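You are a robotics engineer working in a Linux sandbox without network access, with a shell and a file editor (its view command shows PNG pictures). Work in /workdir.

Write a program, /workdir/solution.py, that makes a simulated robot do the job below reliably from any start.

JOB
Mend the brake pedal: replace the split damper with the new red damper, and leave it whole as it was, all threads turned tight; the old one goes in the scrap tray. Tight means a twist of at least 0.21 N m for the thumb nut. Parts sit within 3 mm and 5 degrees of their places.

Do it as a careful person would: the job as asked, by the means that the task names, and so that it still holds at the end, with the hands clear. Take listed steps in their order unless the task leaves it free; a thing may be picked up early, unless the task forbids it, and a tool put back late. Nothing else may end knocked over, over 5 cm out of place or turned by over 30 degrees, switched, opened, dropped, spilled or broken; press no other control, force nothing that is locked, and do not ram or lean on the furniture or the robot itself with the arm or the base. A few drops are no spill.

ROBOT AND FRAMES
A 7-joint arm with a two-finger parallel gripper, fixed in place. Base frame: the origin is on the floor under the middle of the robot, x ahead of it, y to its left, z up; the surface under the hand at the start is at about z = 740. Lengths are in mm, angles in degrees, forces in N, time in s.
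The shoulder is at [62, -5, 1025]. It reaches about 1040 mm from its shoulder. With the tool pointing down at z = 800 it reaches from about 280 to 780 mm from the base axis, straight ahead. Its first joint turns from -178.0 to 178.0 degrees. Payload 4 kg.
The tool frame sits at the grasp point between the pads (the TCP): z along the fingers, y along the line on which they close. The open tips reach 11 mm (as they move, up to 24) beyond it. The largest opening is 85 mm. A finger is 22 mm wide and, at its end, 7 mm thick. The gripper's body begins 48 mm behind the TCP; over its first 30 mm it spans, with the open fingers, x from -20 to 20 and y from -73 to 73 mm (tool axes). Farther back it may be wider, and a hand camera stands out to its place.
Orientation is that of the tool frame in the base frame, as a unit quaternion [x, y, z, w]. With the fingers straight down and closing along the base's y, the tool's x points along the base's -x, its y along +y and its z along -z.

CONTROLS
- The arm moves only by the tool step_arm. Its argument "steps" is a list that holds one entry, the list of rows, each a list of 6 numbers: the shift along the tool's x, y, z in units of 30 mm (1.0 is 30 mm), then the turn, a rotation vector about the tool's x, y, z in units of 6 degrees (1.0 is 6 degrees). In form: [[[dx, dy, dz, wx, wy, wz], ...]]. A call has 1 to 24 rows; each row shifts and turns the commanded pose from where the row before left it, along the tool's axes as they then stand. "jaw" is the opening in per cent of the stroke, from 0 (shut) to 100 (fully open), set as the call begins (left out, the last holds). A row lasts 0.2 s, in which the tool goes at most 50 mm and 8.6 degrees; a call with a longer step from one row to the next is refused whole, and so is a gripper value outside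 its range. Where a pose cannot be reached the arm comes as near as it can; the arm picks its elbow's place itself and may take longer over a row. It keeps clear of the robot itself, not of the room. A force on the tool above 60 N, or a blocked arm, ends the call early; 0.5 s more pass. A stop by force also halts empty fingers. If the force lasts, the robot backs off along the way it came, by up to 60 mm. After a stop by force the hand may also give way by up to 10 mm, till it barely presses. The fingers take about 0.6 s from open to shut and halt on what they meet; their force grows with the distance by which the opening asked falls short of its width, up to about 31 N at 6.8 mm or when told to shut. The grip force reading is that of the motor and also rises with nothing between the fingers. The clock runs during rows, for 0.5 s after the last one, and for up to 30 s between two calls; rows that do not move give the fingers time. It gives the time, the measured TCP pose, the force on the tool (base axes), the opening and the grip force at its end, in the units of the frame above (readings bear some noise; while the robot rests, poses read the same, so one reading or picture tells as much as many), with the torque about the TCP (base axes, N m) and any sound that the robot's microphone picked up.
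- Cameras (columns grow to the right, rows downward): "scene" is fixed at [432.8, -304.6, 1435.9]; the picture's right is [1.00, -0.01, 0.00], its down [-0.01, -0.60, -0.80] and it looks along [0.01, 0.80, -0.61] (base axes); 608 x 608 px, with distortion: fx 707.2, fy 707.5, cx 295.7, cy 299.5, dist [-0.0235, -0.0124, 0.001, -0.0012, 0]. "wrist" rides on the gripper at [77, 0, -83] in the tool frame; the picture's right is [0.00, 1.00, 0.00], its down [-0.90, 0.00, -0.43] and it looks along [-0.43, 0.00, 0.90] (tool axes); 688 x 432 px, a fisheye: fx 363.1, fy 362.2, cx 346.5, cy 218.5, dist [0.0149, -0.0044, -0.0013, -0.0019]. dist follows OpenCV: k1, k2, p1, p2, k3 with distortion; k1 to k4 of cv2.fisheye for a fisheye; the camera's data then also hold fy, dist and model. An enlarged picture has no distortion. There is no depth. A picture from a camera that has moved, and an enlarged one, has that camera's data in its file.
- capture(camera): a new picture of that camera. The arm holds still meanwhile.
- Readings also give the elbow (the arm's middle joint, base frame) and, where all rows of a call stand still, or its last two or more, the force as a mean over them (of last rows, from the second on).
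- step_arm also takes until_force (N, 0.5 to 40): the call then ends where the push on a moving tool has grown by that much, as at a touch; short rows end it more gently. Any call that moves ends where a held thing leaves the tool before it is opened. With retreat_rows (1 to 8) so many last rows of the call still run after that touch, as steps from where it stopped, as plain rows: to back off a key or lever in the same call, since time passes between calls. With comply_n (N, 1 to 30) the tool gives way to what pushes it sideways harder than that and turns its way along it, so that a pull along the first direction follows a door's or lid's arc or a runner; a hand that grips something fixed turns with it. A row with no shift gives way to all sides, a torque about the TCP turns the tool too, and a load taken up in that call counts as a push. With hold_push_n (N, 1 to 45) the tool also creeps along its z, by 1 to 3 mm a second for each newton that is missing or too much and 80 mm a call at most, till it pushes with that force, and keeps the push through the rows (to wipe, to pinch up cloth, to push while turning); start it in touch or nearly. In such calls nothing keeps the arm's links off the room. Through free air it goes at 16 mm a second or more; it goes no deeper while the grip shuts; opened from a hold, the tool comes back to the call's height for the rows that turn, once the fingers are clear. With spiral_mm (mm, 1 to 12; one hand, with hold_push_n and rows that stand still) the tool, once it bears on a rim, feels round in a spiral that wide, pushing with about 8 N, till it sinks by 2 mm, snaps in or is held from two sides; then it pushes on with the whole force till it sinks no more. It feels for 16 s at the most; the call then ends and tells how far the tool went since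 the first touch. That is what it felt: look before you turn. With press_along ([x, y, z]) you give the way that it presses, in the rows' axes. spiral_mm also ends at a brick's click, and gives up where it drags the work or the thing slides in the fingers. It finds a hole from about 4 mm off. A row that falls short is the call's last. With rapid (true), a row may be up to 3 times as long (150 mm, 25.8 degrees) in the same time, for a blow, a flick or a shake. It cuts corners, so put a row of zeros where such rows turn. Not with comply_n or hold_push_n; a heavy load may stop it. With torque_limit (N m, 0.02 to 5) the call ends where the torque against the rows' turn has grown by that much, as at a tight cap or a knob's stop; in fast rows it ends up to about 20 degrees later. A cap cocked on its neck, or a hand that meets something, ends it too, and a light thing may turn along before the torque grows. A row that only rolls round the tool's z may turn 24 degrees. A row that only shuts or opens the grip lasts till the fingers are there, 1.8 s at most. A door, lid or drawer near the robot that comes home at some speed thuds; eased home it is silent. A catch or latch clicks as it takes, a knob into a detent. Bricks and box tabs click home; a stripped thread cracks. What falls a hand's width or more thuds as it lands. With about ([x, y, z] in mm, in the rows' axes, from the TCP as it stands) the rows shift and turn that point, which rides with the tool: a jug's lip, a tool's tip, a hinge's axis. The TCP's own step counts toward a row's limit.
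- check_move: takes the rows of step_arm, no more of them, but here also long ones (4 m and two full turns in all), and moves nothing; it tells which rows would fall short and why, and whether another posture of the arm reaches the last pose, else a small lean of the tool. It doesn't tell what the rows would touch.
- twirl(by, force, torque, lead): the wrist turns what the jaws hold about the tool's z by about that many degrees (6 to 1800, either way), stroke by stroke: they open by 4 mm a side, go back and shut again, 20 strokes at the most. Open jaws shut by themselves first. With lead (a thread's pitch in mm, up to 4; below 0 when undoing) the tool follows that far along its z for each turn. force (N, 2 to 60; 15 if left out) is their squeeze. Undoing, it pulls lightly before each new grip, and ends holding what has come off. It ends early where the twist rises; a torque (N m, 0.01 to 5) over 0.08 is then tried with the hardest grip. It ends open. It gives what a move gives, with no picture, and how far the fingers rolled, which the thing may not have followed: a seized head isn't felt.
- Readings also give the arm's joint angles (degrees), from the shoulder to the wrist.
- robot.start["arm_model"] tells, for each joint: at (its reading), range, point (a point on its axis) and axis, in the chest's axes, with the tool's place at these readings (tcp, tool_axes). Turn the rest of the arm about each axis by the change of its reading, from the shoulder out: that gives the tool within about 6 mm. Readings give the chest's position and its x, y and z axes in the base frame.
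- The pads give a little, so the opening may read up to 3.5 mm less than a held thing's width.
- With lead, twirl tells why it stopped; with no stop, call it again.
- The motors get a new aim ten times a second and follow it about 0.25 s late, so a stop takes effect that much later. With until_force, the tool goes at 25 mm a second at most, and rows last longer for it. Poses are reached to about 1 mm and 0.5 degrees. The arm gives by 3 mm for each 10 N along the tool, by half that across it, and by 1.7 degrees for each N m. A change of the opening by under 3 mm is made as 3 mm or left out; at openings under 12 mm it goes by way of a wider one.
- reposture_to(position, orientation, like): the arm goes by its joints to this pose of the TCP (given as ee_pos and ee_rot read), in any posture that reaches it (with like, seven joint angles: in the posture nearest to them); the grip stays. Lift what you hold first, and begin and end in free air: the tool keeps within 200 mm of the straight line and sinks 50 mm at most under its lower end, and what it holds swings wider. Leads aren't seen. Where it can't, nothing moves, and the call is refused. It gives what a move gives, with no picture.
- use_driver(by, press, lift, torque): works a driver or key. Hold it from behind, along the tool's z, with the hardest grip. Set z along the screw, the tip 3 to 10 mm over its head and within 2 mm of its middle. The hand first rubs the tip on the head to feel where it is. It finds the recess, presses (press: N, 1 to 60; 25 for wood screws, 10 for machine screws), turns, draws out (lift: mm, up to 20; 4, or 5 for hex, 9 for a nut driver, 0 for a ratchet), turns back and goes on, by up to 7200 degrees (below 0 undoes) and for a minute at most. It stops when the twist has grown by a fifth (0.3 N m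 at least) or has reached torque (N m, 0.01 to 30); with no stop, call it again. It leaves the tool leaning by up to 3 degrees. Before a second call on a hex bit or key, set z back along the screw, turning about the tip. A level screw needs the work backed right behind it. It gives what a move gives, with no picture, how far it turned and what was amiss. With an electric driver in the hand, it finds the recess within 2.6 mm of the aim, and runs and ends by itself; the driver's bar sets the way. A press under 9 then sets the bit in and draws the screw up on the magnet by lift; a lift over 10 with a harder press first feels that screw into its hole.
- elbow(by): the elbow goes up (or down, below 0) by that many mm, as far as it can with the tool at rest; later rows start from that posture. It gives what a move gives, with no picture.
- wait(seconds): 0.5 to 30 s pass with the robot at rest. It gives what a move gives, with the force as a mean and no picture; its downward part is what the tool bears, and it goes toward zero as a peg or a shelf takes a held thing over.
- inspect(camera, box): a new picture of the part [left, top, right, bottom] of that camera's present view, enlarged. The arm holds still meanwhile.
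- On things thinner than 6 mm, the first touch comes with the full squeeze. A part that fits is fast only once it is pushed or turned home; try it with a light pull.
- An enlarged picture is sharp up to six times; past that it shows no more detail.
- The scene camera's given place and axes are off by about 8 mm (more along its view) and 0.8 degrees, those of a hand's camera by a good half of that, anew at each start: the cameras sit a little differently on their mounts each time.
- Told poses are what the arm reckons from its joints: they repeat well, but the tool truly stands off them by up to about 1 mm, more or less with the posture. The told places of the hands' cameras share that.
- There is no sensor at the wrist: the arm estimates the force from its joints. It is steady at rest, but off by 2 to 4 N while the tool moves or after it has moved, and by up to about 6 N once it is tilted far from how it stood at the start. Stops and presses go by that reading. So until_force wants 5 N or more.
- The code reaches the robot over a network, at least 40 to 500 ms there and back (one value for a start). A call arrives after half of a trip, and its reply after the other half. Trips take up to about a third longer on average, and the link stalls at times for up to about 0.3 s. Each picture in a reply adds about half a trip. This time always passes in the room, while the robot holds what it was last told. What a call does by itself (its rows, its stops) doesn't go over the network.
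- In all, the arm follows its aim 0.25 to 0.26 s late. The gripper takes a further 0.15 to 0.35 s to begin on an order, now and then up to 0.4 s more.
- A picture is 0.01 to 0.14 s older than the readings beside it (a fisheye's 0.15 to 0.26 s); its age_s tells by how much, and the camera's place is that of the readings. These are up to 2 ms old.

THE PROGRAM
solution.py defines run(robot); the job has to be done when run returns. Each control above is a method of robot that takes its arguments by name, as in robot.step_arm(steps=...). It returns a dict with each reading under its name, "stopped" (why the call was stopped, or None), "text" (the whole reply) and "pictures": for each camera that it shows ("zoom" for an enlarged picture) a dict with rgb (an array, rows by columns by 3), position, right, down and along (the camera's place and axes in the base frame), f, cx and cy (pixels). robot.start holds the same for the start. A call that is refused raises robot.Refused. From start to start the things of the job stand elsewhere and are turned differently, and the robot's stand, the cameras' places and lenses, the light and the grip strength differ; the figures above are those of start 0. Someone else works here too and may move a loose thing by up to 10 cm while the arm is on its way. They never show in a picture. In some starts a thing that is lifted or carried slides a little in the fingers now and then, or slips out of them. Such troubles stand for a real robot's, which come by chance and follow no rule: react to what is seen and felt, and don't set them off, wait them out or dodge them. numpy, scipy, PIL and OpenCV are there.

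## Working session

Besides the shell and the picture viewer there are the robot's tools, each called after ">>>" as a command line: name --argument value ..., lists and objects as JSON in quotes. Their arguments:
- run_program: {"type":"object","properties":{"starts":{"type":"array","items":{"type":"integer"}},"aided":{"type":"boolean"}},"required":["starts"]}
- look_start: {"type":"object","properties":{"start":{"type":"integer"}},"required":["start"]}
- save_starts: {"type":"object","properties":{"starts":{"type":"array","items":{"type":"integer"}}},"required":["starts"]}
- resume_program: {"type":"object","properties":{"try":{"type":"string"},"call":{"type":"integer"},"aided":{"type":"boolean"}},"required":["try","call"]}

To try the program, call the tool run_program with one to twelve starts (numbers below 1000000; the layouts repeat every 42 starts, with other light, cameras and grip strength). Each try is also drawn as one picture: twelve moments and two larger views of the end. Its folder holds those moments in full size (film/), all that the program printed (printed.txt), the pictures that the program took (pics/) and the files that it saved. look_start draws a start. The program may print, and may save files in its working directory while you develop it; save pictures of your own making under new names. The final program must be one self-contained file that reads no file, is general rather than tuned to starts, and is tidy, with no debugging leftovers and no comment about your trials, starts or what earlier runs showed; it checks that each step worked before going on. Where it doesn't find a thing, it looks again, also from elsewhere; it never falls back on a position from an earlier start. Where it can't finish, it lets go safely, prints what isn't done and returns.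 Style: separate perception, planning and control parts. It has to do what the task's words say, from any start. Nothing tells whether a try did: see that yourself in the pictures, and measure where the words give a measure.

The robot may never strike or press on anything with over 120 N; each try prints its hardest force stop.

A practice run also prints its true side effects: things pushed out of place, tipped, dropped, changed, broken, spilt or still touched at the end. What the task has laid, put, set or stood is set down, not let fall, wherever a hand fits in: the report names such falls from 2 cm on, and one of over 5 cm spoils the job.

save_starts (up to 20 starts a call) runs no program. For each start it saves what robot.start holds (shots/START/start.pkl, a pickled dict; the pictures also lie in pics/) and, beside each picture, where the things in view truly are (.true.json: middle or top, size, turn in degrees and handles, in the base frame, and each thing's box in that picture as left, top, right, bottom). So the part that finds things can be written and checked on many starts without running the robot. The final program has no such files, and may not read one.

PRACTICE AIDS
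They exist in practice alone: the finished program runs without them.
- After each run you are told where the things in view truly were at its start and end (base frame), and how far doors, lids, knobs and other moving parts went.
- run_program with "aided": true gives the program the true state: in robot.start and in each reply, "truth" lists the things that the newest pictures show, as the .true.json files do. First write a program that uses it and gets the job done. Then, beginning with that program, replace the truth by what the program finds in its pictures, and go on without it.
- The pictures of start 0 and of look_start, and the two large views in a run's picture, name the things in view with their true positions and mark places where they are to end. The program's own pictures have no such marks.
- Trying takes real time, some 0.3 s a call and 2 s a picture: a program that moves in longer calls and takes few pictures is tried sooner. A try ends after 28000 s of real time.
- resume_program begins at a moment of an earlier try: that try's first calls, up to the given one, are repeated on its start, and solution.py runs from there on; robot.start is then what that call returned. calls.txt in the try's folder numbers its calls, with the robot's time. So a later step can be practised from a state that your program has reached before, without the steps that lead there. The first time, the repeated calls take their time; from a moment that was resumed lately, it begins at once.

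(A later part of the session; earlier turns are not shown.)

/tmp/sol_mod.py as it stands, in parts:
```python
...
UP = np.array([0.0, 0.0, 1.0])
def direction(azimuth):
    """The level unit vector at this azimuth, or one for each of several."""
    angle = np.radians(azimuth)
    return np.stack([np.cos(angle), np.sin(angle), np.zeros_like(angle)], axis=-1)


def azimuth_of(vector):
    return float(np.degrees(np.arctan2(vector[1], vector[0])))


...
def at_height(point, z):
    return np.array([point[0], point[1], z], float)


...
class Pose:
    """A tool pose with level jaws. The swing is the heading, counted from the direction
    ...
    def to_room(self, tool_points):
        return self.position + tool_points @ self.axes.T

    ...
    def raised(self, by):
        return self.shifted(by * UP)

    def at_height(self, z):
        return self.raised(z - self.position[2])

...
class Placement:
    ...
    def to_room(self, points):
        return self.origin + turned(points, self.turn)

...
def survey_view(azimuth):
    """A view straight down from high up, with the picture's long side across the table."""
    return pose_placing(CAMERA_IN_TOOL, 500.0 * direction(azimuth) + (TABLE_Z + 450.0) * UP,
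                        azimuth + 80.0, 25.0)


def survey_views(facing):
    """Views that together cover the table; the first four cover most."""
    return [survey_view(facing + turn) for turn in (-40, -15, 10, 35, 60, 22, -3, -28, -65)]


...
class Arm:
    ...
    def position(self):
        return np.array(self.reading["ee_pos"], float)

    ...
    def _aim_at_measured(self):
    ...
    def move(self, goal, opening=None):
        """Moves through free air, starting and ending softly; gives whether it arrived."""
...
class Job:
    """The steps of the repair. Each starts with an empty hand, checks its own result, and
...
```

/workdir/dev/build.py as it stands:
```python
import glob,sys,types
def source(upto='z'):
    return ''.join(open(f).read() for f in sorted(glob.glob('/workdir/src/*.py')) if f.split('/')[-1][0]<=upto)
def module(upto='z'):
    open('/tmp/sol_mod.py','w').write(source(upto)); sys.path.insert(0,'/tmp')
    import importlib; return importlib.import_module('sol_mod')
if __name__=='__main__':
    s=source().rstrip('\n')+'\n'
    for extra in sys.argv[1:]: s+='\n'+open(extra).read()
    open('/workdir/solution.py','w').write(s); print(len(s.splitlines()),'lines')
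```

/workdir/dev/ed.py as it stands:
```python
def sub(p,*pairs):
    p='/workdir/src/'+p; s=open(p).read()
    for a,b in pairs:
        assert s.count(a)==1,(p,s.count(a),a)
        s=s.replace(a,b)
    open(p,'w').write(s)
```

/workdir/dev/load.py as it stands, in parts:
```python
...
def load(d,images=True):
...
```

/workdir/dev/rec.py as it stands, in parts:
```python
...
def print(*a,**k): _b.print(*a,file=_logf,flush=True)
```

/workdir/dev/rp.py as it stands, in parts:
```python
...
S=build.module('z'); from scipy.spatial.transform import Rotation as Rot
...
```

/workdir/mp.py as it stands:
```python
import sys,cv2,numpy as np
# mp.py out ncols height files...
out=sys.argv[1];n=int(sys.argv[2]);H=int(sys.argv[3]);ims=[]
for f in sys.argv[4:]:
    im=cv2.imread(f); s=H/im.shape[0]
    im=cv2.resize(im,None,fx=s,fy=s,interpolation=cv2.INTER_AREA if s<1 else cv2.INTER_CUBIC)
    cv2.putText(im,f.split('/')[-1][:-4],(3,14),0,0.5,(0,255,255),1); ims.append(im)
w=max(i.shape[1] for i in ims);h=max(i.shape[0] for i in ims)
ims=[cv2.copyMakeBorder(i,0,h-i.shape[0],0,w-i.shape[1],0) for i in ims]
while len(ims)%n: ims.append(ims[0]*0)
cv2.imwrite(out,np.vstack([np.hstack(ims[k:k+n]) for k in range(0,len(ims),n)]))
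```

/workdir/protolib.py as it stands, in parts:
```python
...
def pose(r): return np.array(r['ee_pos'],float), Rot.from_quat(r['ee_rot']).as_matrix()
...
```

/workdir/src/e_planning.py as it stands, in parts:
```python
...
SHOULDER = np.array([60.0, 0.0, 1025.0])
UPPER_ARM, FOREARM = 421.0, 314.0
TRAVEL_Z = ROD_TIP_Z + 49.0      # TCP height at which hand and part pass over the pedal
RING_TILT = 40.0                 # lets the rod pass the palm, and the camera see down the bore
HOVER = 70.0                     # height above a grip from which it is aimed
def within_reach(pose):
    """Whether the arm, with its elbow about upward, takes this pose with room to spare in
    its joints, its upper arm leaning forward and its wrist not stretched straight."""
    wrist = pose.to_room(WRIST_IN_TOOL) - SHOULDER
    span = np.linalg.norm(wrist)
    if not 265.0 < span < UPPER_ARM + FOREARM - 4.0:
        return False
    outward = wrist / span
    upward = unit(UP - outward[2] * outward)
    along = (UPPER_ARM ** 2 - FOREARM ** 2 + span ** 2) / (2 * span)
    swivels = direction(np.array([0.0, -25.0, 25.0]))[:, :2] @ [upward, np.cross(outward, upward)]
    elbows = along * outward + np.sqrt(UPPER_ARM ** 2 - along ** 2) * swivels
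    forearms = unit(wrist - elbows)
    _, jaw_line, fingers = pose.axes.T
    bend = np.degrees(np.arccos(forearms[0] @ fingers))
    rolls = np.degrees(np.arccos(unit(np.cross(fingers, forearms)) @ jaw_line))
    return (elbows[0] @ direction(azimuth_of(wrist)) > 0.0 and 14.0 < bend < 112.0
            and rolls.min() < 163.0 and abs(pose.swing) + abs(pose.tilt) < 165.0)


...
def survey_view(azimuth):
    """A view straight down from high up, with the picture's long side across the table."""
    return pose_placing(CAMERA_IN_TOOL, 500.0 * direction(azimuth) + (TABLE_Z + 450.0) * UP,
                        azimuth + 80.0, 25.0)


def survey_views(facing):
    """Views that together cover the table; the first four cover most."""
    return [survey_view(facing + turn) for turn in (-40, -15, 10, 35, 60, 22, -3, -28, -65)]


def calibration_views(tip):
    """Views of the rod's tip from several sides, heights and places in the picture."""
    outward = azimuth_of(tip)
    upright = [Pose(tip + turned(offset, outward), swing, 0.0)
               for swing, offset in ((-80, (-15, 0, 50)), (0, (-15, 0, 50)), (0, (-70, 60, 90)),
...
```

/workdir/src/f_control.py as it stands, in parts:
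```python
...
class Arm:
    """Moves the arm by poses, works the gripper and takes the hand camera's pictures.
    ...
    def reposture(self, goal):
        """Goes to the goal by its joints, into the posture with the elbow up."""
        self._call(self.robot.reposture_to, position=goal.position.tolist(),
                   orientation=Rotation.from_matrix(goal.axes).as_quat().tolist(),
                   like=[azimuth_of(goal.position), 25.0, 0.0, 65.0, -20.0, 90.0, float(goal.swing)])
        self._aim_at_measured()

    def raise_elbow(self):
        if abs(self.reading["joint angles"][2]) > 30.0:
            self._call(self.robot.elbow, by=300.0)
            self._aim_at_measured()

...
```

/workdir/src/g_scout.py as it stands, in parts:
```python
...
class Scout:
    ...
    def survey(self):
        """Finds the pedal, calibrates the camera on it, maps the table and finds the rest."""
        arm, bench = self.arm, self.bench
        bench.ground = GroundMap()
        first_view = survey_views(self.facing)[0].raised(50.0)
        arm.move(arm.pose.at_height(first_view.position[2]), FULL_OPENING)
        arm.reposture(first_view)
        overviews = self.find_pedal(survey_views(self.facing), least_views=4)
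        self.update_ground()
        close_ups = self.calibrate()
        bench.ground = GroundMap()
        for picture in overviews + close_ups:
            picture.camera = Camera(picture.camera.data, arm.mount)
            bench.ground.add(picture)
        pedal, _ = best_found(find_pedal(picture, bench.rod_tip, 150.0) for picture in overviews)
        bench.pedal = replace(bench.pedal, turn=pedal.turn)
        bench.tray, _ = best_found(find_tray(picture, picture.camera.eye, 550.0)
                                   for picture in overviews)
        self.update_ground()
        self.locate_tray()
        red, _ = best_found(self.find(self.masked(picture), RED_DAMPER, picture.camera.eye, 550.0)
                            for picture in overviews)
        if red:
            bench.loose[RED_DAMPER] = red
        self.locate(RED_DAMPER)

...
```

```bash
cd /workdir && python - <<'E'
import pickle,glob,numpy as np
for s in range(42):
    d=pickle.load(open(f'shots/{s}/start.pkl','rb'))
    sc=d['pictures']['scene']; eye=np.array(sc['position']); a=np.array(sc['along']); p=eye+a*(740-eye[2])/a[2]
    print(s,np.round(d['ee_pos']).astype(int),np.round(d['ee_rot'],2),np.round(d['joint angles']).astype(int),'facing',int(np.degrees(np.arctan2(p[1],p[0]))),'az',int(np.degrees(np.arctan2(d['ee_pos'][1],d['ee_pos'][0]))), np.round(d['chest position']).astype(int))
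print(d['arm_model'])
E
```

```text
0 [ 382  256 1101] [0. 1. 0. 0.] [ 26  14 -17  80   4  86 138] facing 54 az 33 [   0    0 1025]
1 [ 346  148 1135] [0. 1. 0. 0.] [ 15   1 -12  89   0  90 153] facing 44 az 23 [   0    0 1025]
2 [ 479  256 1086] [-0.  1.  0.  0.] [ 18  27 -23  66  10  89 141] facing 21 az 28 [   0    0 1025]
3 [ -32  440 1046] [ 0.  1.  0. -0.] [ 92  20 -13  82   5  78  74] facing 72 az 94 [   0    0 1025]
4 [ 465   57 1045] [0. 1. 0. 0.] [-39  34 -79  88  33  85 139] facing 16 az 7 [   0    0 1025]
5 [ -82  367 1128] [ 0.  1.  0. -0.] [ 76  16 -49  78  12  91  57] facing 40 az 102 [   0    0 1025]
6 [-106  409 1079] [-0.  1.  0. -0.] [ 84  23 -44  78  16  85  54] facing 71 az 104 [   0    0 1025]
7 [ 168  337 1091] [0. 1. 0. 0.] [ 72   6   0  92   0  82 108] facing 59 az 63 [   0    0 1025]
8 [ 395  235 1132] [0. 1. 0. 0.] [ 28  14 -10  75   2  91 143] facing 42 az 30 [   0    0 1025]
9 [ 462  288 1062] [0. 1. 0. 0.] [ 29  26 -11  70   5  84 141] facing 60 az 31 [   0    0 1025]
10 [ 422  183 1078] [0. 1. 0. 0.] [ -4  18 -43  85  12  82 141] facing 19 az 23 [   0    0 1025]
11 [ 452   87 1099] [0. 1. 0. 0.] [-34  27 -74  82  26  90 142] facing 52 az 10 [   0    0 1025]
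12 [ 189  325 1112] [ 0.  1. -0. -0.] [ 68   5   0  89   0  86 112] facing 66 az 59 [   0    0 1025]
13 [ -11  376 1128] [0. 1. 0. 0.] [97 10 -4 81  1 90 79] facing 74 az 91 [   0    0 1025]
14 [ 458  291 1045] [-0.  1. -0.  0.] [ 29  26 -11  73   5  81 140] facing 33 az 32 [   0    0 1025]
15 [ 480  -86 1074] [-0.  1.  0.  0.] [   9   17   28   83   -8   82 -160] facing -14 az -10 [   0    0 1025]
16 [-107  360 1096] [0. 1. 0. 0.] [ 66  33 -86  83  33  94  32] facing 70 az 106 [   0    0 1025]
17 [ 431 -116 1142] [0. 1. 0. 0.] [  11   11   36   78   -6   93 -155] facing 28 az -15 [   0    0 1025]
18 [ 127  354 1134] [0. 1. 0. 0.] [ 79   6   0  84   0  90 101] facing 66 az 70 [   0    0 1025]
19 [ -97  363 1102] [0. 1. 0. 0.] [ 73  19 -56  82  16  87  51] facing 81 az 104 [   0    0 1025]
20 [ 503   42 1051] [0. 1. 0. 0.] [-32  31 -64  81  28  85 150] facing 27 az 4 [   0    0 1025]
21 [ -99  363 1072] [ 0.  1.  0. -0.] [ 75  19 -53  87  15  82  51] facing 69 az 105 [   0    0 1025]
22 [ 419  188 1098] [-0.  1. -0.  0.] [  0  16 -38  81  10  86 143] facing 42 az 24 [   0    0 1025]
23 [ 260  379 1092] [0. 1. 0. 0.] [ 62  16   0  79   0  85 118] facing 62 az 55 [   0    0 1025]
24 [  73  369 1144] [0. 1. 0. 0.] [88  8  0 80  0 92 92] facing 68 az 78 [   0    0 1025]
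25 [ 476  263 1083] [0. 1. 0. 0.] [ 21  26 -19  67   8  88 141] facing 43 az 28 [   0    0 1025]
26 [ 306  296 1127] [ 0.  1.  0. -0.] [ 50  10   0  81   0  89 130] facing 52 az 44 [   0    0 1025]
27 [  55  372 1152] [0. 1. 0. 0.] [92  8  1 78  0 94 90] facing 64 az 81 [   0    0 1025]
28 [ 277  254 1147] [0. 1. 0. 0.] [ 47   3  -2  85   0  92 131] facing 73 az 42 [   0    0 1025]
29 [ 485  250 1051] [0. 1. 0. 0.] [ 17  28 -23  72  10  83 141] facing 26 az 27 [   0    0 1025]
30 [-186  328 1122] [ 0.  1.  0. -0.] [154  14  37  78  -8  90  62] facing 86 az 119 [   0    0 1025]
31 [ 506   49 1062] [ 0.  1.  0. -0.] [-32  34 -69  79  31  88 146] facing -2 az 5 [   0    0 1025]
32 [ 386  320 1047] [0. 1. 0. 0.] [ 43  21  -2  81   1  78 135] facing 63 az 39 [   0    0 1025]
33 [  61  372 1122] [-0.  1.  0.  0.] [90  8  0 84  0 88 90] facing 36 az 80 [   0    0 1025]
34 [ 329  321 1075] [0. 1. 0. 0.] [ 49  15  -1  84   0  82 130] facing 65 az 44 [   0    0 1025]
35 [ 394  181 1083] [-0.  1.  0.  0.] [ -6  14 -44  88  10  82 142] facing 41 az 24 [   0    0 1025]
36 [ 428  166 1105] [0. 1. 0. 0.] [-11  18 -50  80  14  88 142] facing 24 az 21 [   0    0 1025]
37 [ 460    2 1090] [-0.  1.  0.  0.] [  55   34   96   86  -34   96 -142] facing 4 az 0 [   0    0 1025]
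38 [ 252  385 1049] [0. 1. 0. 0.] [ 63  17   0  86   0  77 117] facing 21 az 56 [   0    0 1025]
39 [  94  364 1114] [-0.  1. -0.  0.] [83  7 -2 86  0 87 95] facing 27 az 75 [   0    0 1025]
40 [ 395  218 1130] [ 0.  1.  0. -0.] [ 20  13 -18  77   4  91 143] facing 37 az 28 [   0    0 1025]
41 [ 435  150 1064] [0. 1. 0. 0.] [-16  20 -54  87  17  81 142] facing 58 az 18 [   0    0 1025]
{'at': [-16.38, 20.49, -53.72, 86.9, 16.62, 80.93, 141.75], 'range': [[-175.0, 175.0], [-126.0, 126.0], [-175.0, 175.0], [2.0, 145.0], [-175.0, 175.0], [-117.0, 117.0], [-175.0, 175.0]], 'point': [[60.0, 0.0, -128.4], [58.5, -5.2, 0.0], [127.3, -32.0, 197.1], [194.5, -47.8, 395.9], [352.7, 84.5, 365.2], [434.8, 149.3, 348.6], [434.9, 149.6, 181.2]], 'axis': [[0.0, 0.0, 1.0], [0.2819, 0.9594, 0.0], [-0.3359, 0.0987, -0.9367], [-0.5576, 0.7807, 0.2822], [-0.7762, -0.6109, 0.1562], [-0.6185, 0.7858, -0.0004], [-0.0014, -0.0006, 1.0]], 'slides': [False, False, False, False, False, False, False], 'tcp': [435.1, 149.6, 39.1], 'tool_axes': [[-1.0, 0.0007, -0.0014], [0.0007, 1.0, 0.0006], [0.0014, 0.0006, -1.0]]}
```

```bash
cd /workdir && cat > dev/x_post.py <<'E'
def run(robot):
    job=Job(robot); arm=job.arm; sc=job.scout
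    def q(): return np.round(arm.reading['joint angles']).astype(int).tolist(), np.round(arm.position).astype(int).tolist(), np.round(arm.reading['elbow']).astype(int).tolist()
    def go(name,goal,like=True):
        kw=dict(position=goal.position.tolist(),orientation=Rotation.from_matrix(goal.axes).as_quat().tolist())
        if like: kw['like']=[azimuth_of(goal.position),25.,0.,65.,-20.,90.,float(goal.swing)]
        try:
            arm.reading=robot.reposture_to(**kw); arm._aim_at_measured(); print(name,'ok',q()); return True
        except robot.Refused as e: print(name,'REFUSED',e); return False
    print(q(), sc.facing)
    v0=survey_views(sc.facing)[0].raised(50.)
    arm.move(arm.pose.at_height(v0.position[2]),85); print(q())
    go('v0',v0)
    go('here',survey_view(azimuth_of(arm.position)).raised(50))
    go('v0',v0) or go('v0 nolike',v0,False)
    for v in survey_views(sc.facing):
        print(arm.move(v),q())
E
python dev/build.py dev/x_post.py
```

```text
1816 lines
```

>>> run_program --starts '[30]' --aided true

```text
start 30: the program ran to its end; ended at 24 s after 14 calls; force stops 0; side effects: none; picture: runs/025_start30/film.png
truly, at the start (base frame, mm): brake pedal middle [82.0, 697.0, 820.0], turned -38.0 degrees; red damper middle [292.0, 292.0, 750.0], turned -41.0 degrees; spacer middle [167.0, 630.0, 810.0], turned -38.0 degrees; yellow damper middle [167.0, 630.0, 825.0], turned -38.0 degrees; spacer middle [167.0, 630.0, 839.0], turned -38.0 degrees; coil spring middle [167.0, 630.0, 860.0], turned -38.0 degrees; brass collar middle [167.0, 630.0, 882.0], turned -38.0 degrees; thumb nut middle [167.0, 630.0, 895.0], turned -38.0 degrees; split damper middle [167.0, 630.0, 796.0], turned -38.0 degrees; scrap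 tray top [339.0, 525.0, 744.0], turned -130.0 degrees
truly, at the end (base frame, mm): brake pedal middle [82.0, 697.0, 820.0], turned -38.0 degrees; red damper middle [292.0, 292.0, 750.0], turned -41.0 degrees; spacer middle [167.0, 630.0, 810.0], turned -38.0 degrees; yellow damper middle [167.0, 630.0, 825.0], turned -38.0 degrees; spacer middle [167.0, 630.0, 839.0], turned -38.0 degrees; coil spring middle [167.0, 630.0, 860.0], turned -38.0 degrees; brass collar middle [167.0, 630.0, 882.0], turned -38.0 degrees; thumb nut middle [167.0, 630.0, 895.0], turned -38.0 degrees; split damper middle [167.0, 630.0, 796.0], turned -38.0 degrees; scrap tray top [339.0, 525.0, 744.0], turned -130.0 degrees
([154, 14, 37, 78, -8, 90, 62], [-186, 328, 1122], [-33, 52, 1432]) 86.07917020728192
([170, 19, 64, 77, -17, 94, 71], [-187, 327, 1132], [-77, 33, 1422])
v0 REFUSED it found no way there; nothing moved
here REFUSED it found no way there; nothing moved
v0 REFUSED it found no way there; nothing moved
v0 nolike REFUSED it found no way there; nothing moved
False ([154, 29, 89, 81, -36, 98, 95], [-56, 406, 1118], [-124, 101, 1390])
False ([146, 34, 94, 82, -44, 102, 104], [-17, 425, 1112], [-132, 146, 1370])
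False ([146, 34, 94, 82, -44, 102, 104], [-17, 425, 1112], [-132, 145, 1370])
False ([144, 40, 85, 75, -58, 108, 116], [-148, 446, 1092], [-157, 170, 1343])
True ([155, 36, 47, 63, -49, 99, 110], [-391, 304, 1082], [-164, 114, 1362])
False ([148, 42, 74, 68, -63, 109, 118], [-270, 415, 1083], [-179, 162, 1331])
False ([146, 48, 88, 68, -72, 117, 121], [-234, 436, 1083], [-197, 190, 1299])
False ([145, 48, 88, 69, -72, 117, 121], [-231, 437, 1083], [-196, 190, 1299])
False ([145, 48, 88, 69, -72, 117, 122], [-227, 439, 1083], [-195, 190, 1301])
```

View /workdir/runs/025_start30/film.png

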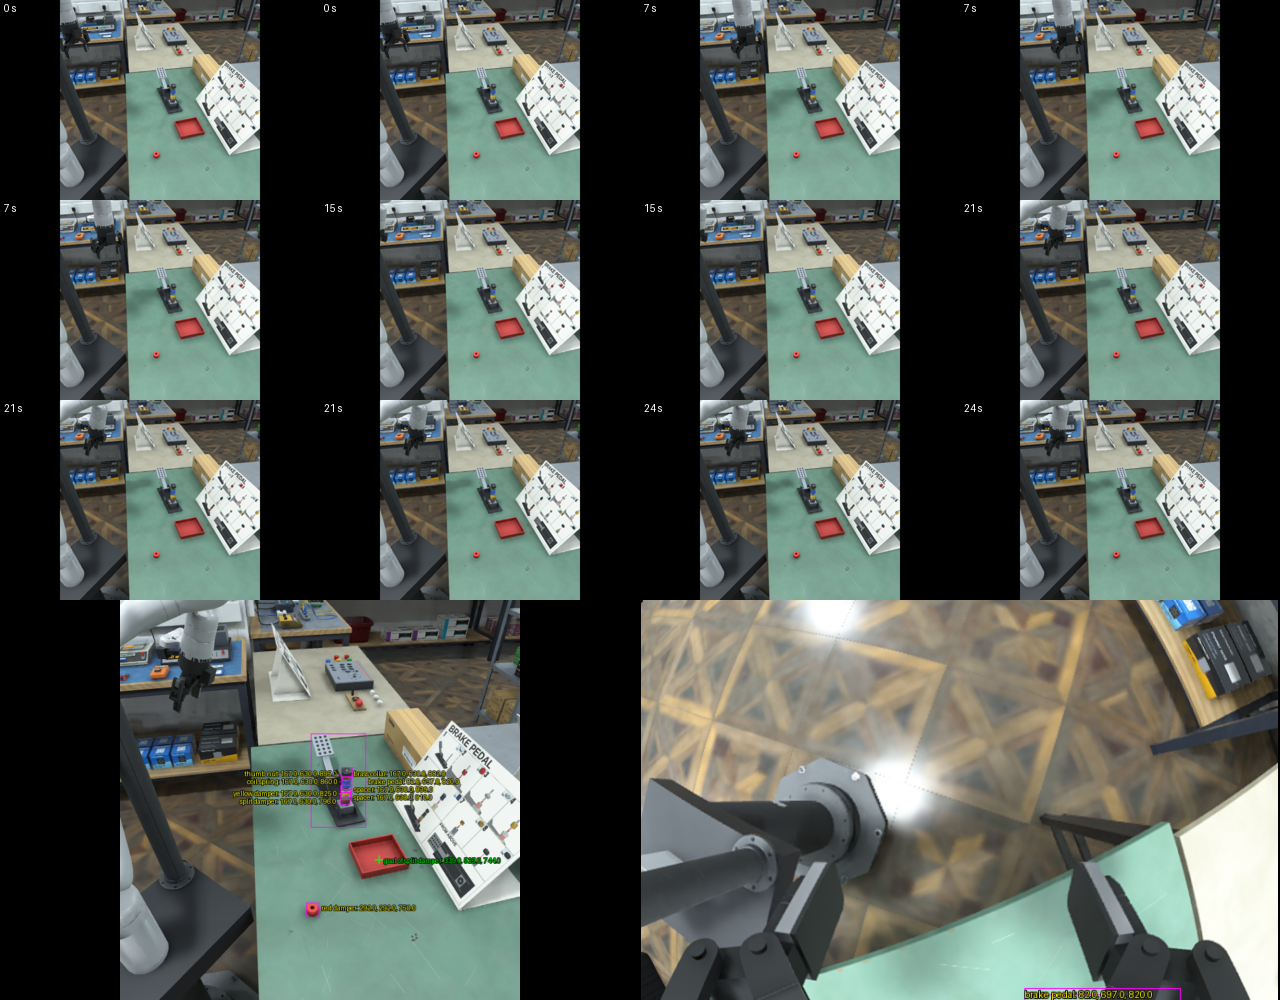

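```bash
cd /workdir && python - <<'E'
import pickle,glob,numpy as np
for s in range(42):
    d=pickle.load(open(f'shots/{s}/start.pkl','rb'))
    sc=d['pictures']['scene']; eye=np.array(sc['position']); a=np.array(sc['along']); p=eye+a*(740-eye[2])/a[2]
    print(s,'cam',np.round(eye).astype(int),'r',int(np.hypot(*eye[:2])),'az',int(np.degrees(np.arctan2(eye[1],eye[0]))),'facing',int(np.degrees(np.arctan2(p[1],p[0]))),'elbow',np.round(d['elbow']).astype(int))
E
cat runs/025_start30/calls.txt | cut -c1-250; grep -n "" runs/015_start30/calls.txt | head -12 | cut -c1-200
```

```text
0 cam [ 433 -305 1436] r 529 az -35 facing 54 elbow [ 155   39 1433]
1 cam [-301  710 1549] r 771 az 112 facing 44 elbow [  70   -3 1445]
2 cam [  82 -760 1633] r 764 az -83 facing 21 elbow [ 240   52 1402]
3 cam [ 358 -191 1406] r 406 az -28 facing 72 elbow [  60  146 1419]
4 cam [-316  593 1356] r 671 az 118 facing 16 elbow [ 232 -152 1378]
5 cam [-372  682 1436] r 776 az 118 facing 40 elbow [  95  107 1430]
6 cam [ 728 -496 1637] r 880 az -34 facing 71 elbow [  85  160 1413]
7 cam [ 176 -472 1628] r 503 az -69 facing 59 elbow [  78   38 1443]
8 cam [ 248 -767 1075] r 805 az -72 facing 42 elbow [ 148   40 1434]
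9 cam [ 385 -533 1631] r 657 az -54 facing 60 elbow [ 224   84 1403]
10 cam [-387  615 1433] r 726 az 122 facing 19 elbow [ 182  -17 1427]
11 cam [ 719 -106 1526] r 726 az -8 facing 52 elbow [ 208 -111 1403]
12 cam [ 895 -454 1533] r 1003 az -26 facing 66 elbow [  79   32 1444]
13 cam [ 683 -485 1539] r 837 az -35 facing 74 elbow [  57   69 1440]
14 cam [-785  508 2099] r 934 az 147 facing 33 elbow [ 225   86 1402]
15 cam [-191  795 1653] r 817 az 103 facing -14 elbow [ 184   13 1427]
16 cam [ 317 -293 1925] r 431 az -42 facing 70 elbow [ 162  199 1382]
17 cam [ 349 -536 1408] r 639 az -56 facing 28 elbow [ 143    9 1437]
18 cam [ 303 -171 1495] r 348 az -29 facing 66 elbow [  74   44 1443]
19 cam [ 449 -246 1370] r 511 az -28 facing 81 elbow [ 105  123 1425]
20 cam [-561  815 1634] r 989 az 124 facing 27 elbow [ 235 -122 1387]
21 cam [ 341 -473 1748] r 583 az -54 facing 69 elbow [ 101  124 1425]
22 cam [-367  494 1419] r 615 az 126 facing 42 elbow [ 174   -7 1430]
23 cam [ 442 -701 1533] r 828 az -57 facing 62 elbow [ 119  100 1429]
24 cam [ 525 -156 1948] r 547 az -16 facing 68 elbow [  67   55 1442]
25 cam [-291  407 1502] r 500 az 125 facing 43 elbow [ 234   62 1403]
26 cam [-388  744 1490] r 838 az 117 facing 52 elbow [ 110   51 1440]
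27 cam [ 625 -540 1617] r 826 az -40 facing 64 elbow [  64   58 1442]
28 cam [ 459 -142 1497] r 480 az -17 facing 73 elbow [  78   11 1445]
29 cam [-938  584 1830] r 1104 az 148 facing 26 elbow [ 245   50 1399]
30 cam [ 558  -67 1473] r 562 az -6 facing 86 elbow [ -33   52 1432]
31 cam [  91  711 1451] r 716 az 82 facing -2 elbow [ 247 -131 1378]
32 cam [ 645 -143 1431] r 660 az -12 facing 63 elbow [ 172   97 1419]
33 cam [-477  542 1461] r 721 az 131 facing 36 elbow [  66   57 1442]
34 cam [ 718  -60 1431] r 720 az -4 facing 65 elbow [ 135   78 1431]
35 cam [-790  685 2121] r 1045 az 139 facing 41 elbow [ 154  -17 1435]
36 cam [-212  839 1349] r 865 az 104 facing 24 elbow [ 185  -33 1425]
37 cam [ 379 1343 1538] r 1395 az 74 facing 4 elbow [ 210  191 1369]
38 cam [ 106 -547 1382] r 557 az -79 facing 21 elbow [ 120  107 1427]
39 cam [-458  663 1414] r 806 az 124 facing 27 elbow [  72   52 1442]
40 cam [-851  573 1573] r 1025 az 146 facing 37 elbow [ 147   25 1436]
41 cam [ 668 -297 1348] r 731 az -23 facing 58 elbow [ 194  -48 1421]
1 2.3 s step_arm
2 7.0 s step_arm
3 8.7 s step_arm
4 9.8 s step_arm
5 11.8 s step_arm
6 15.3 s step_arm
7 18.6 s step_arm
8 20.9 s step_arm
9 22.2 s step_arm
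10 23.5 s step_arm
1:1 2.4 s step_arm
2:2 2.7 s capture
```

```bash
cd /workdir && ls shots/30 shots/30/pics runs/025_start30/film | head -40; python mp.py /tmp/a.png 4 400 shots/30/pics/000_scene.png shots/24/pics/000_scene.png shots/28/pics/000_scene.png shots/19/pics/000_scene.png shots/18/pics/000_scene.png shots/13/pics/000_scene.png shots/16/pics/000_scene.png shots/34/pics/000_scene.png
```

```text
runs/025_start30/film:
00_0s.png
01_0s.png
02_7s.png
03_7s.png
04_7s.png
05_15s.png
06_15s.png
07_21s.png
08_21s.png
09_21s.png
10_24s.png
11_24s.png

shots/30:
pics
start.pkl

shots/30/pics:
000_scene.json
000_scene.png
000_scene.true.json
000_wrist.json
000_wrist.png
000_wrist.true.json
```

View /tmp/a.png

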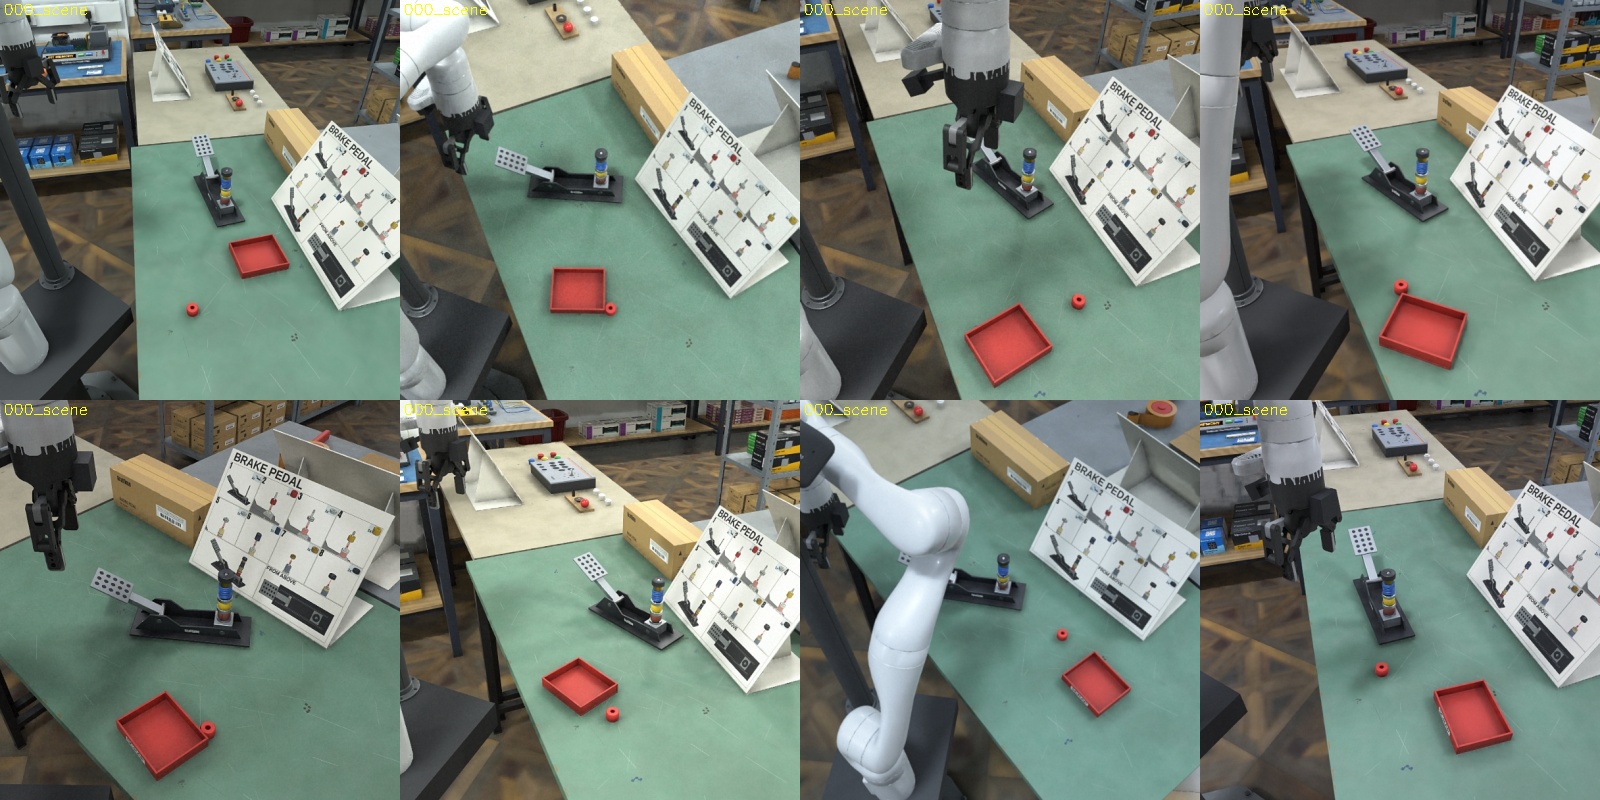

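```bash
cd /workdir && python mp.py /tmp/a.png 3 608 shots/30/pics/000_scene.png shots/16/pics/000_scene.png shots/28/pics/000_scene.png shots/14/pics/000_scene.png shots/35/pics/000_scene.png shots/29/pics/000_scene.png
```

```text
(no output)
```

View /tmp/a.png

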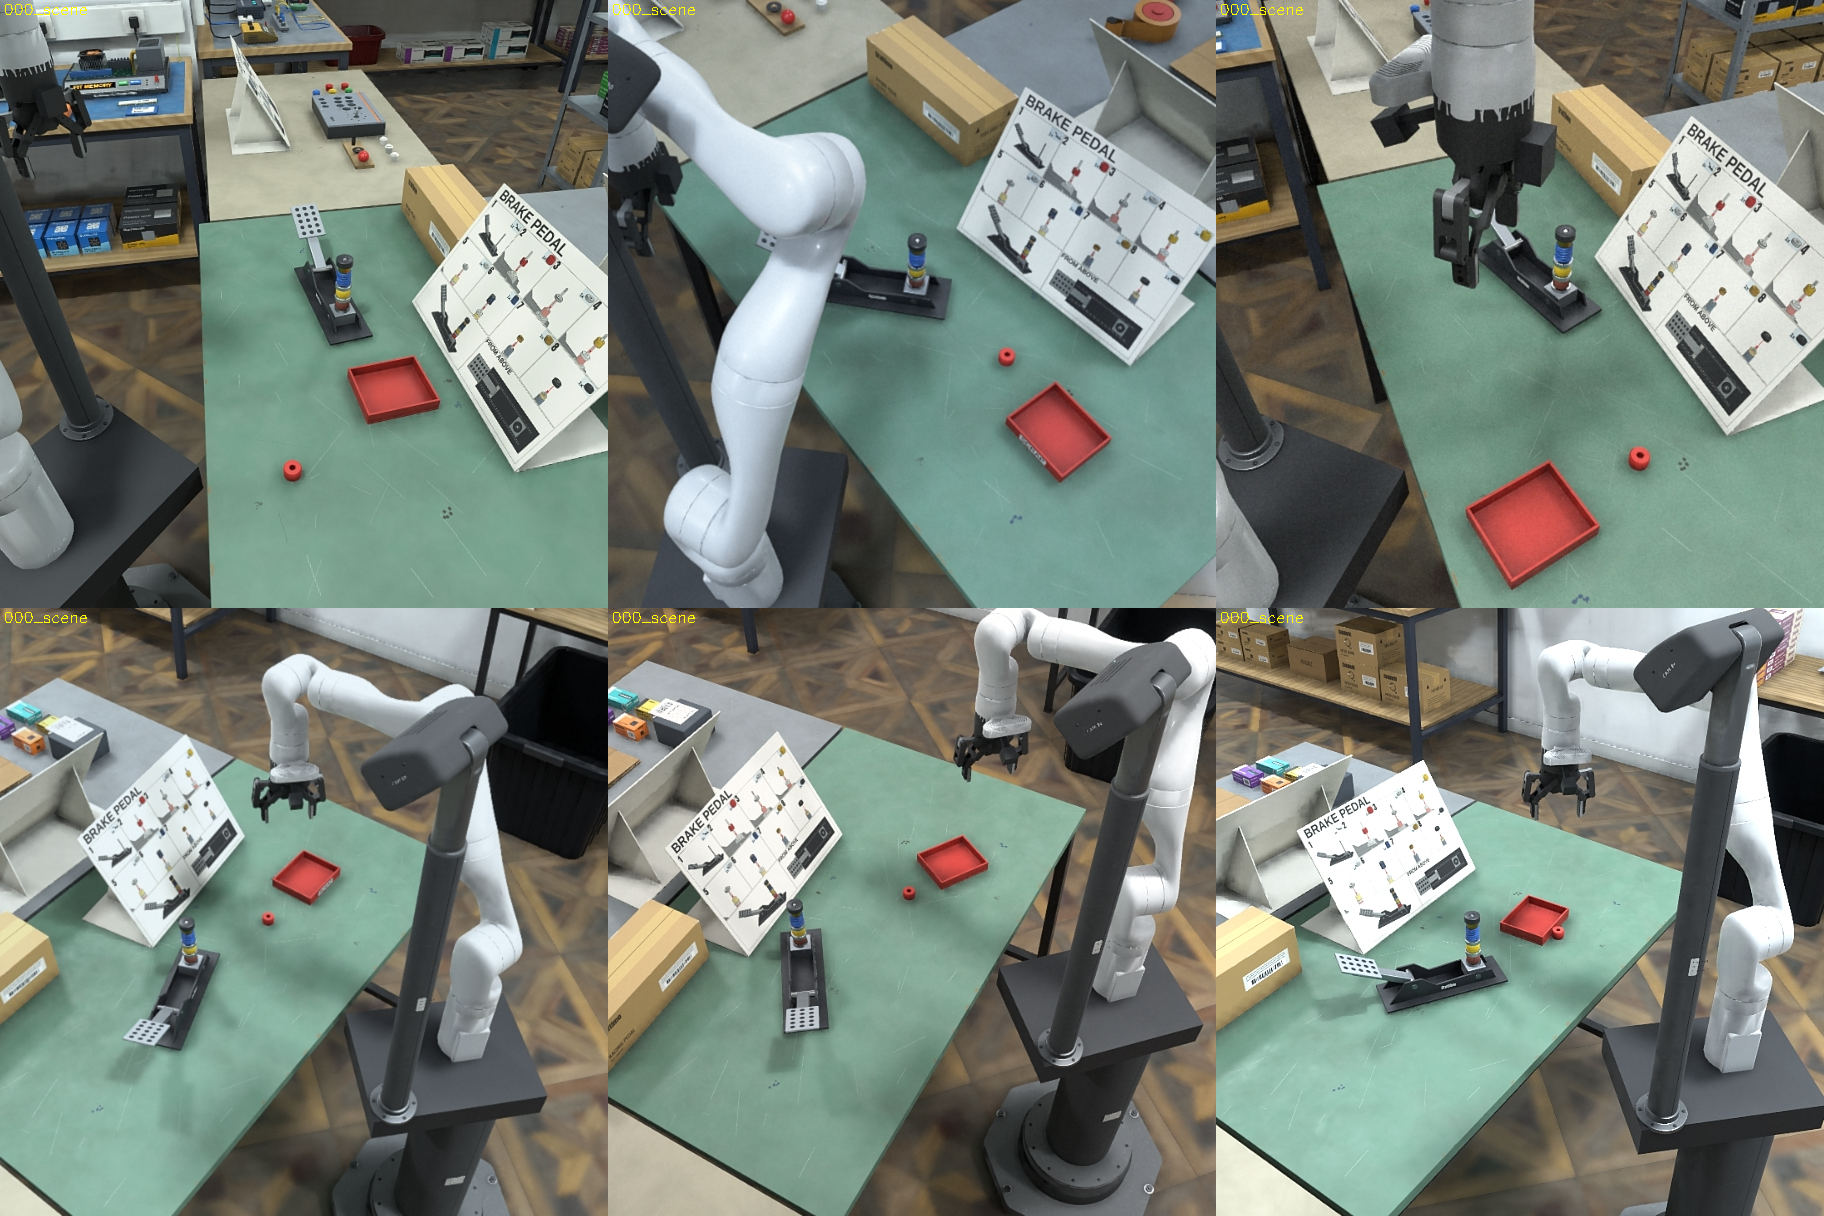

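```bash
cd /workdir && python - <<'E'
import pickle,numpy as np
def ray(s,u,v):
    c=pickle.load(open(f'shots/{s}/start.pkl','rb'))['pictures']['scene']
    d=np.array(c['right'])*(u-c['cx'])/c['f']+np.array(c['down'])*(v-c['cy'])/c['f']+np.array(c['along'])
    return np.array(c['position']),d/np.linalg.norm(d)
def tri(obs):
    A=np.zeros((3,3));b=np.zeros(3)
    R=[ray(*o) for o in obs]
    for e,d in R: P=np.eye(3)-np.outer(d,d);A+=P;b+=P@e
    p=np.linalg.solve(A,b); return np.round(p),[int(np.linalg.norm(np.cross(p-e,d))) for e,d in R]
print('foot',tri([(30,86,418),(28,34,443),(14,394,495),(35,452,441),(29,445,505)]))
print('hinge',tri([(14,478,137),(35,557,80),(29,531,32)]))
print('front',tri([(14,385,182),(35,472,127),(29,442,82)]))
print('step',tri([(14,447,243),(35,520,183),(29,503,155)]))
print('arm foot',tri([(30,40,545),(14,465,440),(35,512,383),(29,515,450)]))
E
```

```text
foot (array([-57., 174., 746.]), [2, 11, 28, 19, 16])
hinge (array([-102.,  185., 1583.]), [10, 16, 6])
front (array([-101.,  282., 1534.]), [12, 17, 7])
step (array([-119.,  206., 1447.]), [11, 15, 5])
arm foot (array([ 53.,   1., 732.]), [9, 29, 31, 21])
```

```bash
cd /workdir && python - <<'E'
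import pickle,numpy as np
def ray(s,u,v):
    c=pickle.load(open(f'shots/{s}/start.pkl','rb'))['pictures']['scene']
    d=np.array(c['right'])*(u-c['cx'])/c['f']+np.array(c['down'])*(v-c['cy'])/c['f']+np.array(c['along'])
    return np.array(c['position']),d/np.linalg.norm(d)
def atz(o,z):
    e,d=ray(*o); return np.round(e+d*(z-e[2])/d[2])
for o in [(30,86,418),(28,34,443),(14,394,495),(35,452,441),(29,445,505),(16,92,470)]: print(o,atz(o,748))
for o in [(30,40,545),(14,465,440),(35,512,383),(29,515,450)]: print('arm',o,atz(o,740))
E
python mp.py /tmp/a.png 2 432 shots/30/pics/000_wrist.png shots/16/pics/000_wrist.png shots/19/pics/000_wrist.png shots/5/pics/000_wrist.png; ls runs/015_start30; cat runs/015_start30/printed.txt | head
```

```text
(30, 86, 418) [-52. 172. 748.]
(28, 34, 443) [-55. 161. 748.]
(14, 394, 495) [-69. 203. 748.]
(35, 452, 441) [-63. 155. 748.]
(29, 445, 505) [-38. 173. 748.]
(16, 92, 470) [-75. 159. 748.]
arm (30, 40, 545) [ 70.   1. 740.]
arm (14, 465, 440) [ 30.  33. 740.]
arm (35, 512, 383) [ 37. -25. 740.]
arm (29, 515, 450) [ 76.  -2. 740.]
calls.txt
film
film.png
log.txt
pics
printed.txt
rec.jsonl
solution.py
Traceback (most recent call last):
  File "solution.py", line 132, in run
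    m.go(pose_placing(CAM,at_height(rr*direction(rad+da),1190),rad+da,25),jaw=100); m.snap('survey')
    ~~~~^^^^^^^^^^^^^^^^^^^^^^^^^^^^^^^^^^^^^^^^^^^^^^^^^^^^^^^^^^^^^^^^^^^^^^^^^^
  File "solution.py", line 118, in go
    for k in range(0,len(rows),24): s.last=s.r.step_arm(steps=[rows[k:k+24]],**kw)
```

View /tmp/a.png

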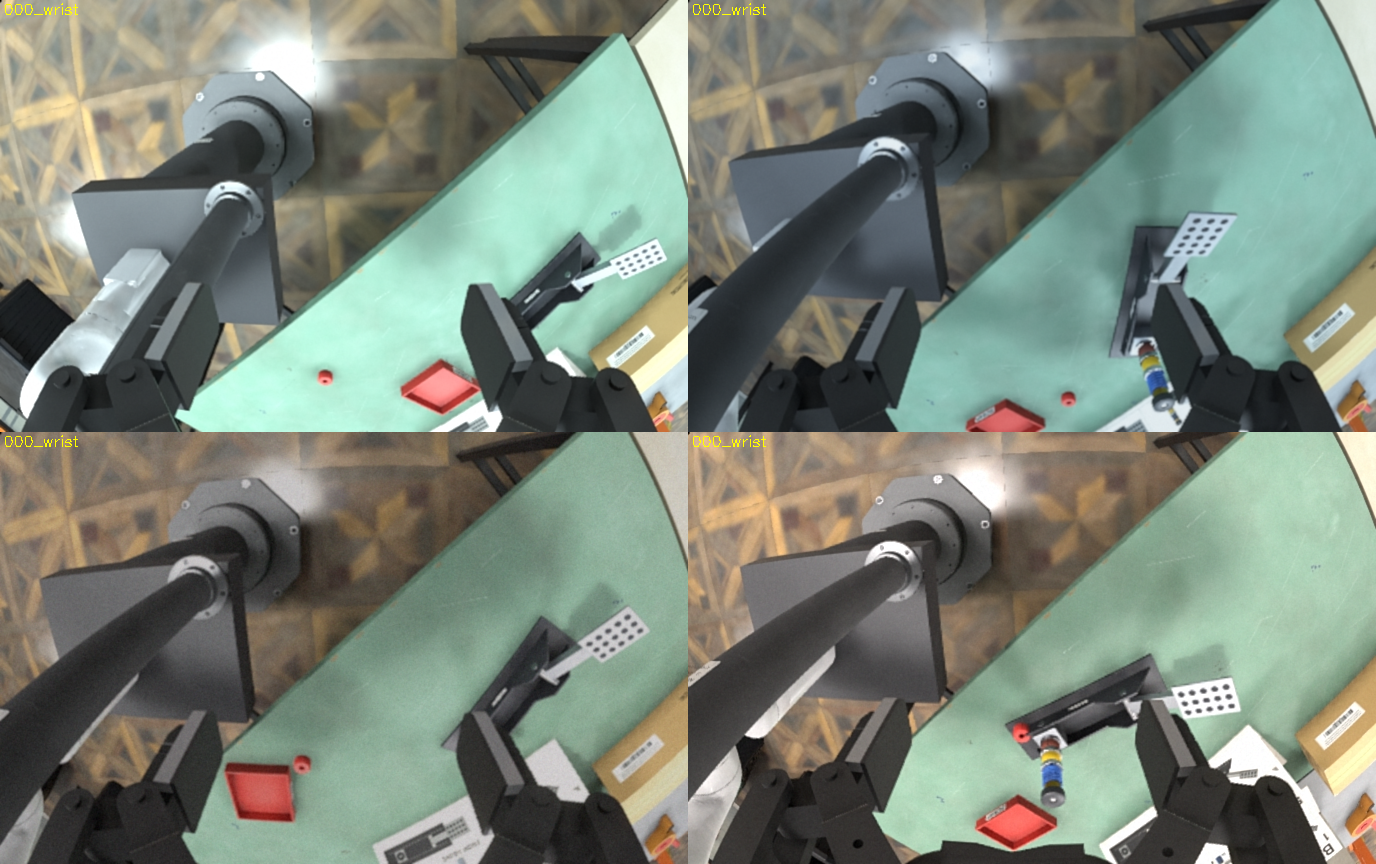

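```bash
cd /workdir && cat dev/ed.py
python - <<'E'
import sys; sys.path.insert(0,'dev')
from ed import sub
sub('e_planning.py',
('''UPPER_ARM, FOREARM = 421.0, 314.0
''','''UPPER_ARM, FOREARM = 421.0, 314.0
MAST_AZIMUTH = 125.0             # of the mast on the robot's stand, seen from the shoulder
'''),
('''    if not 265.0 < span < UPPER_ARM + FOREARM - 4.0:
''','''    if not 265.0 < span < UPPER_ARM + FOREARM - 4.0 or azimuth_of(wrist) > MAST_AZIMUTH - 22.0:
'''),
('''    """Views that together cover the table; the first four cover most."""
    return [survey_view(facing + turn) for turn in (-40, -15, 10, 35, 60, 22, -3, -28, -65)]
''','''    """Views that together cover the table; the first four cover most."""
    return [survey_view(facing + turn) for turn in (-40, -15, 10, 35, 60, 22, -3, -28, -65)]


def stretched_pose(azimuth):
    """A pose with the arm stretched upward, in which the hand passes over the mast."""
    return Pose(SHOULDER + 390.0 * direction(azimuth) + 790.0 * UP, 0.0, 105.0)
'''),
('''    """A view straight down from high up, with the picture's long side across the table."""
''','''    """A view straight down from high up, with the picture's long side across the table."""
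    azimuth = min(azimuth, MAST_AZIMUTH - 15.0)
'''))
sub('f_control.py',
('''    def raise_elbow(self):
''','''    def unfold(self, goal):
        """Like reposture, by way of a stretched arm if the mast is in the way."""
        with suppress(Setback):
            return self.reposture(goal)
        for place in (self.reading["elbow"], goal.position):
            self.reposture(stretched_pose(azimuth_of(place - SHOULDER)))
        self.reposture(goal)

    def raise_elbow(self):
'''))
sub('g_scout.py',('arm.reposture(first_view)','arm.unfold(first_view)'))
E
cat > dev/x_post.py <<'E'
def run(robot):
    job=Job(robot); arm=job.arm; sc=job.scout
    def q(): return np.round(arm.reading['joint angles']).astype(int).tolist(), np.round(arm.position).astype(int).tolist()
    r0=Arm.reposture
    def rp(self,g):
        try: r0(self,g); print('ok',q())
        except Setback as e: print('refused'); raise
    Arm.reposture=rp
    v0=survey_views(sc.facing)[0].raised(50.)
    arm.move(arm.pose.at_height(v0.position[2]),85)
    arm.unfold(v0)
    print([(arm.move(v),q()[0][:3:2],bool(within_reach(v))) for v in survey_views(sc.facing)[:5]])
E
python dev/build.py dev/x_post.py; python - <<'E'
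import sys; sys.path.insert(0,'/workdir/dev')
from rp import *
for a in (90,100,105,110,115,120): 
    v=S.survey_view(a); print(a,S.azimuth_of(v.to_room(S.WRIST_IN_TOOL)-S.SHOULDER),S.within_reach(v))
E
```

```text
def sub(p,*pairs):
    p='/workdir/src/'+p; s=open(p).read()
    for a,b in pairs:
        assert s.count(a)==1,(p,s.count(a),a)
        s=s.replace(a,b)
    open(p,'w').write(s)
1826 lines
90 77.67179371486637 True
100 87.82690979950134 True
105 92.82347371690454 True
110 97.76817864082857 True
115 97.76817864082857 True
120 97.76817864082857 True
```

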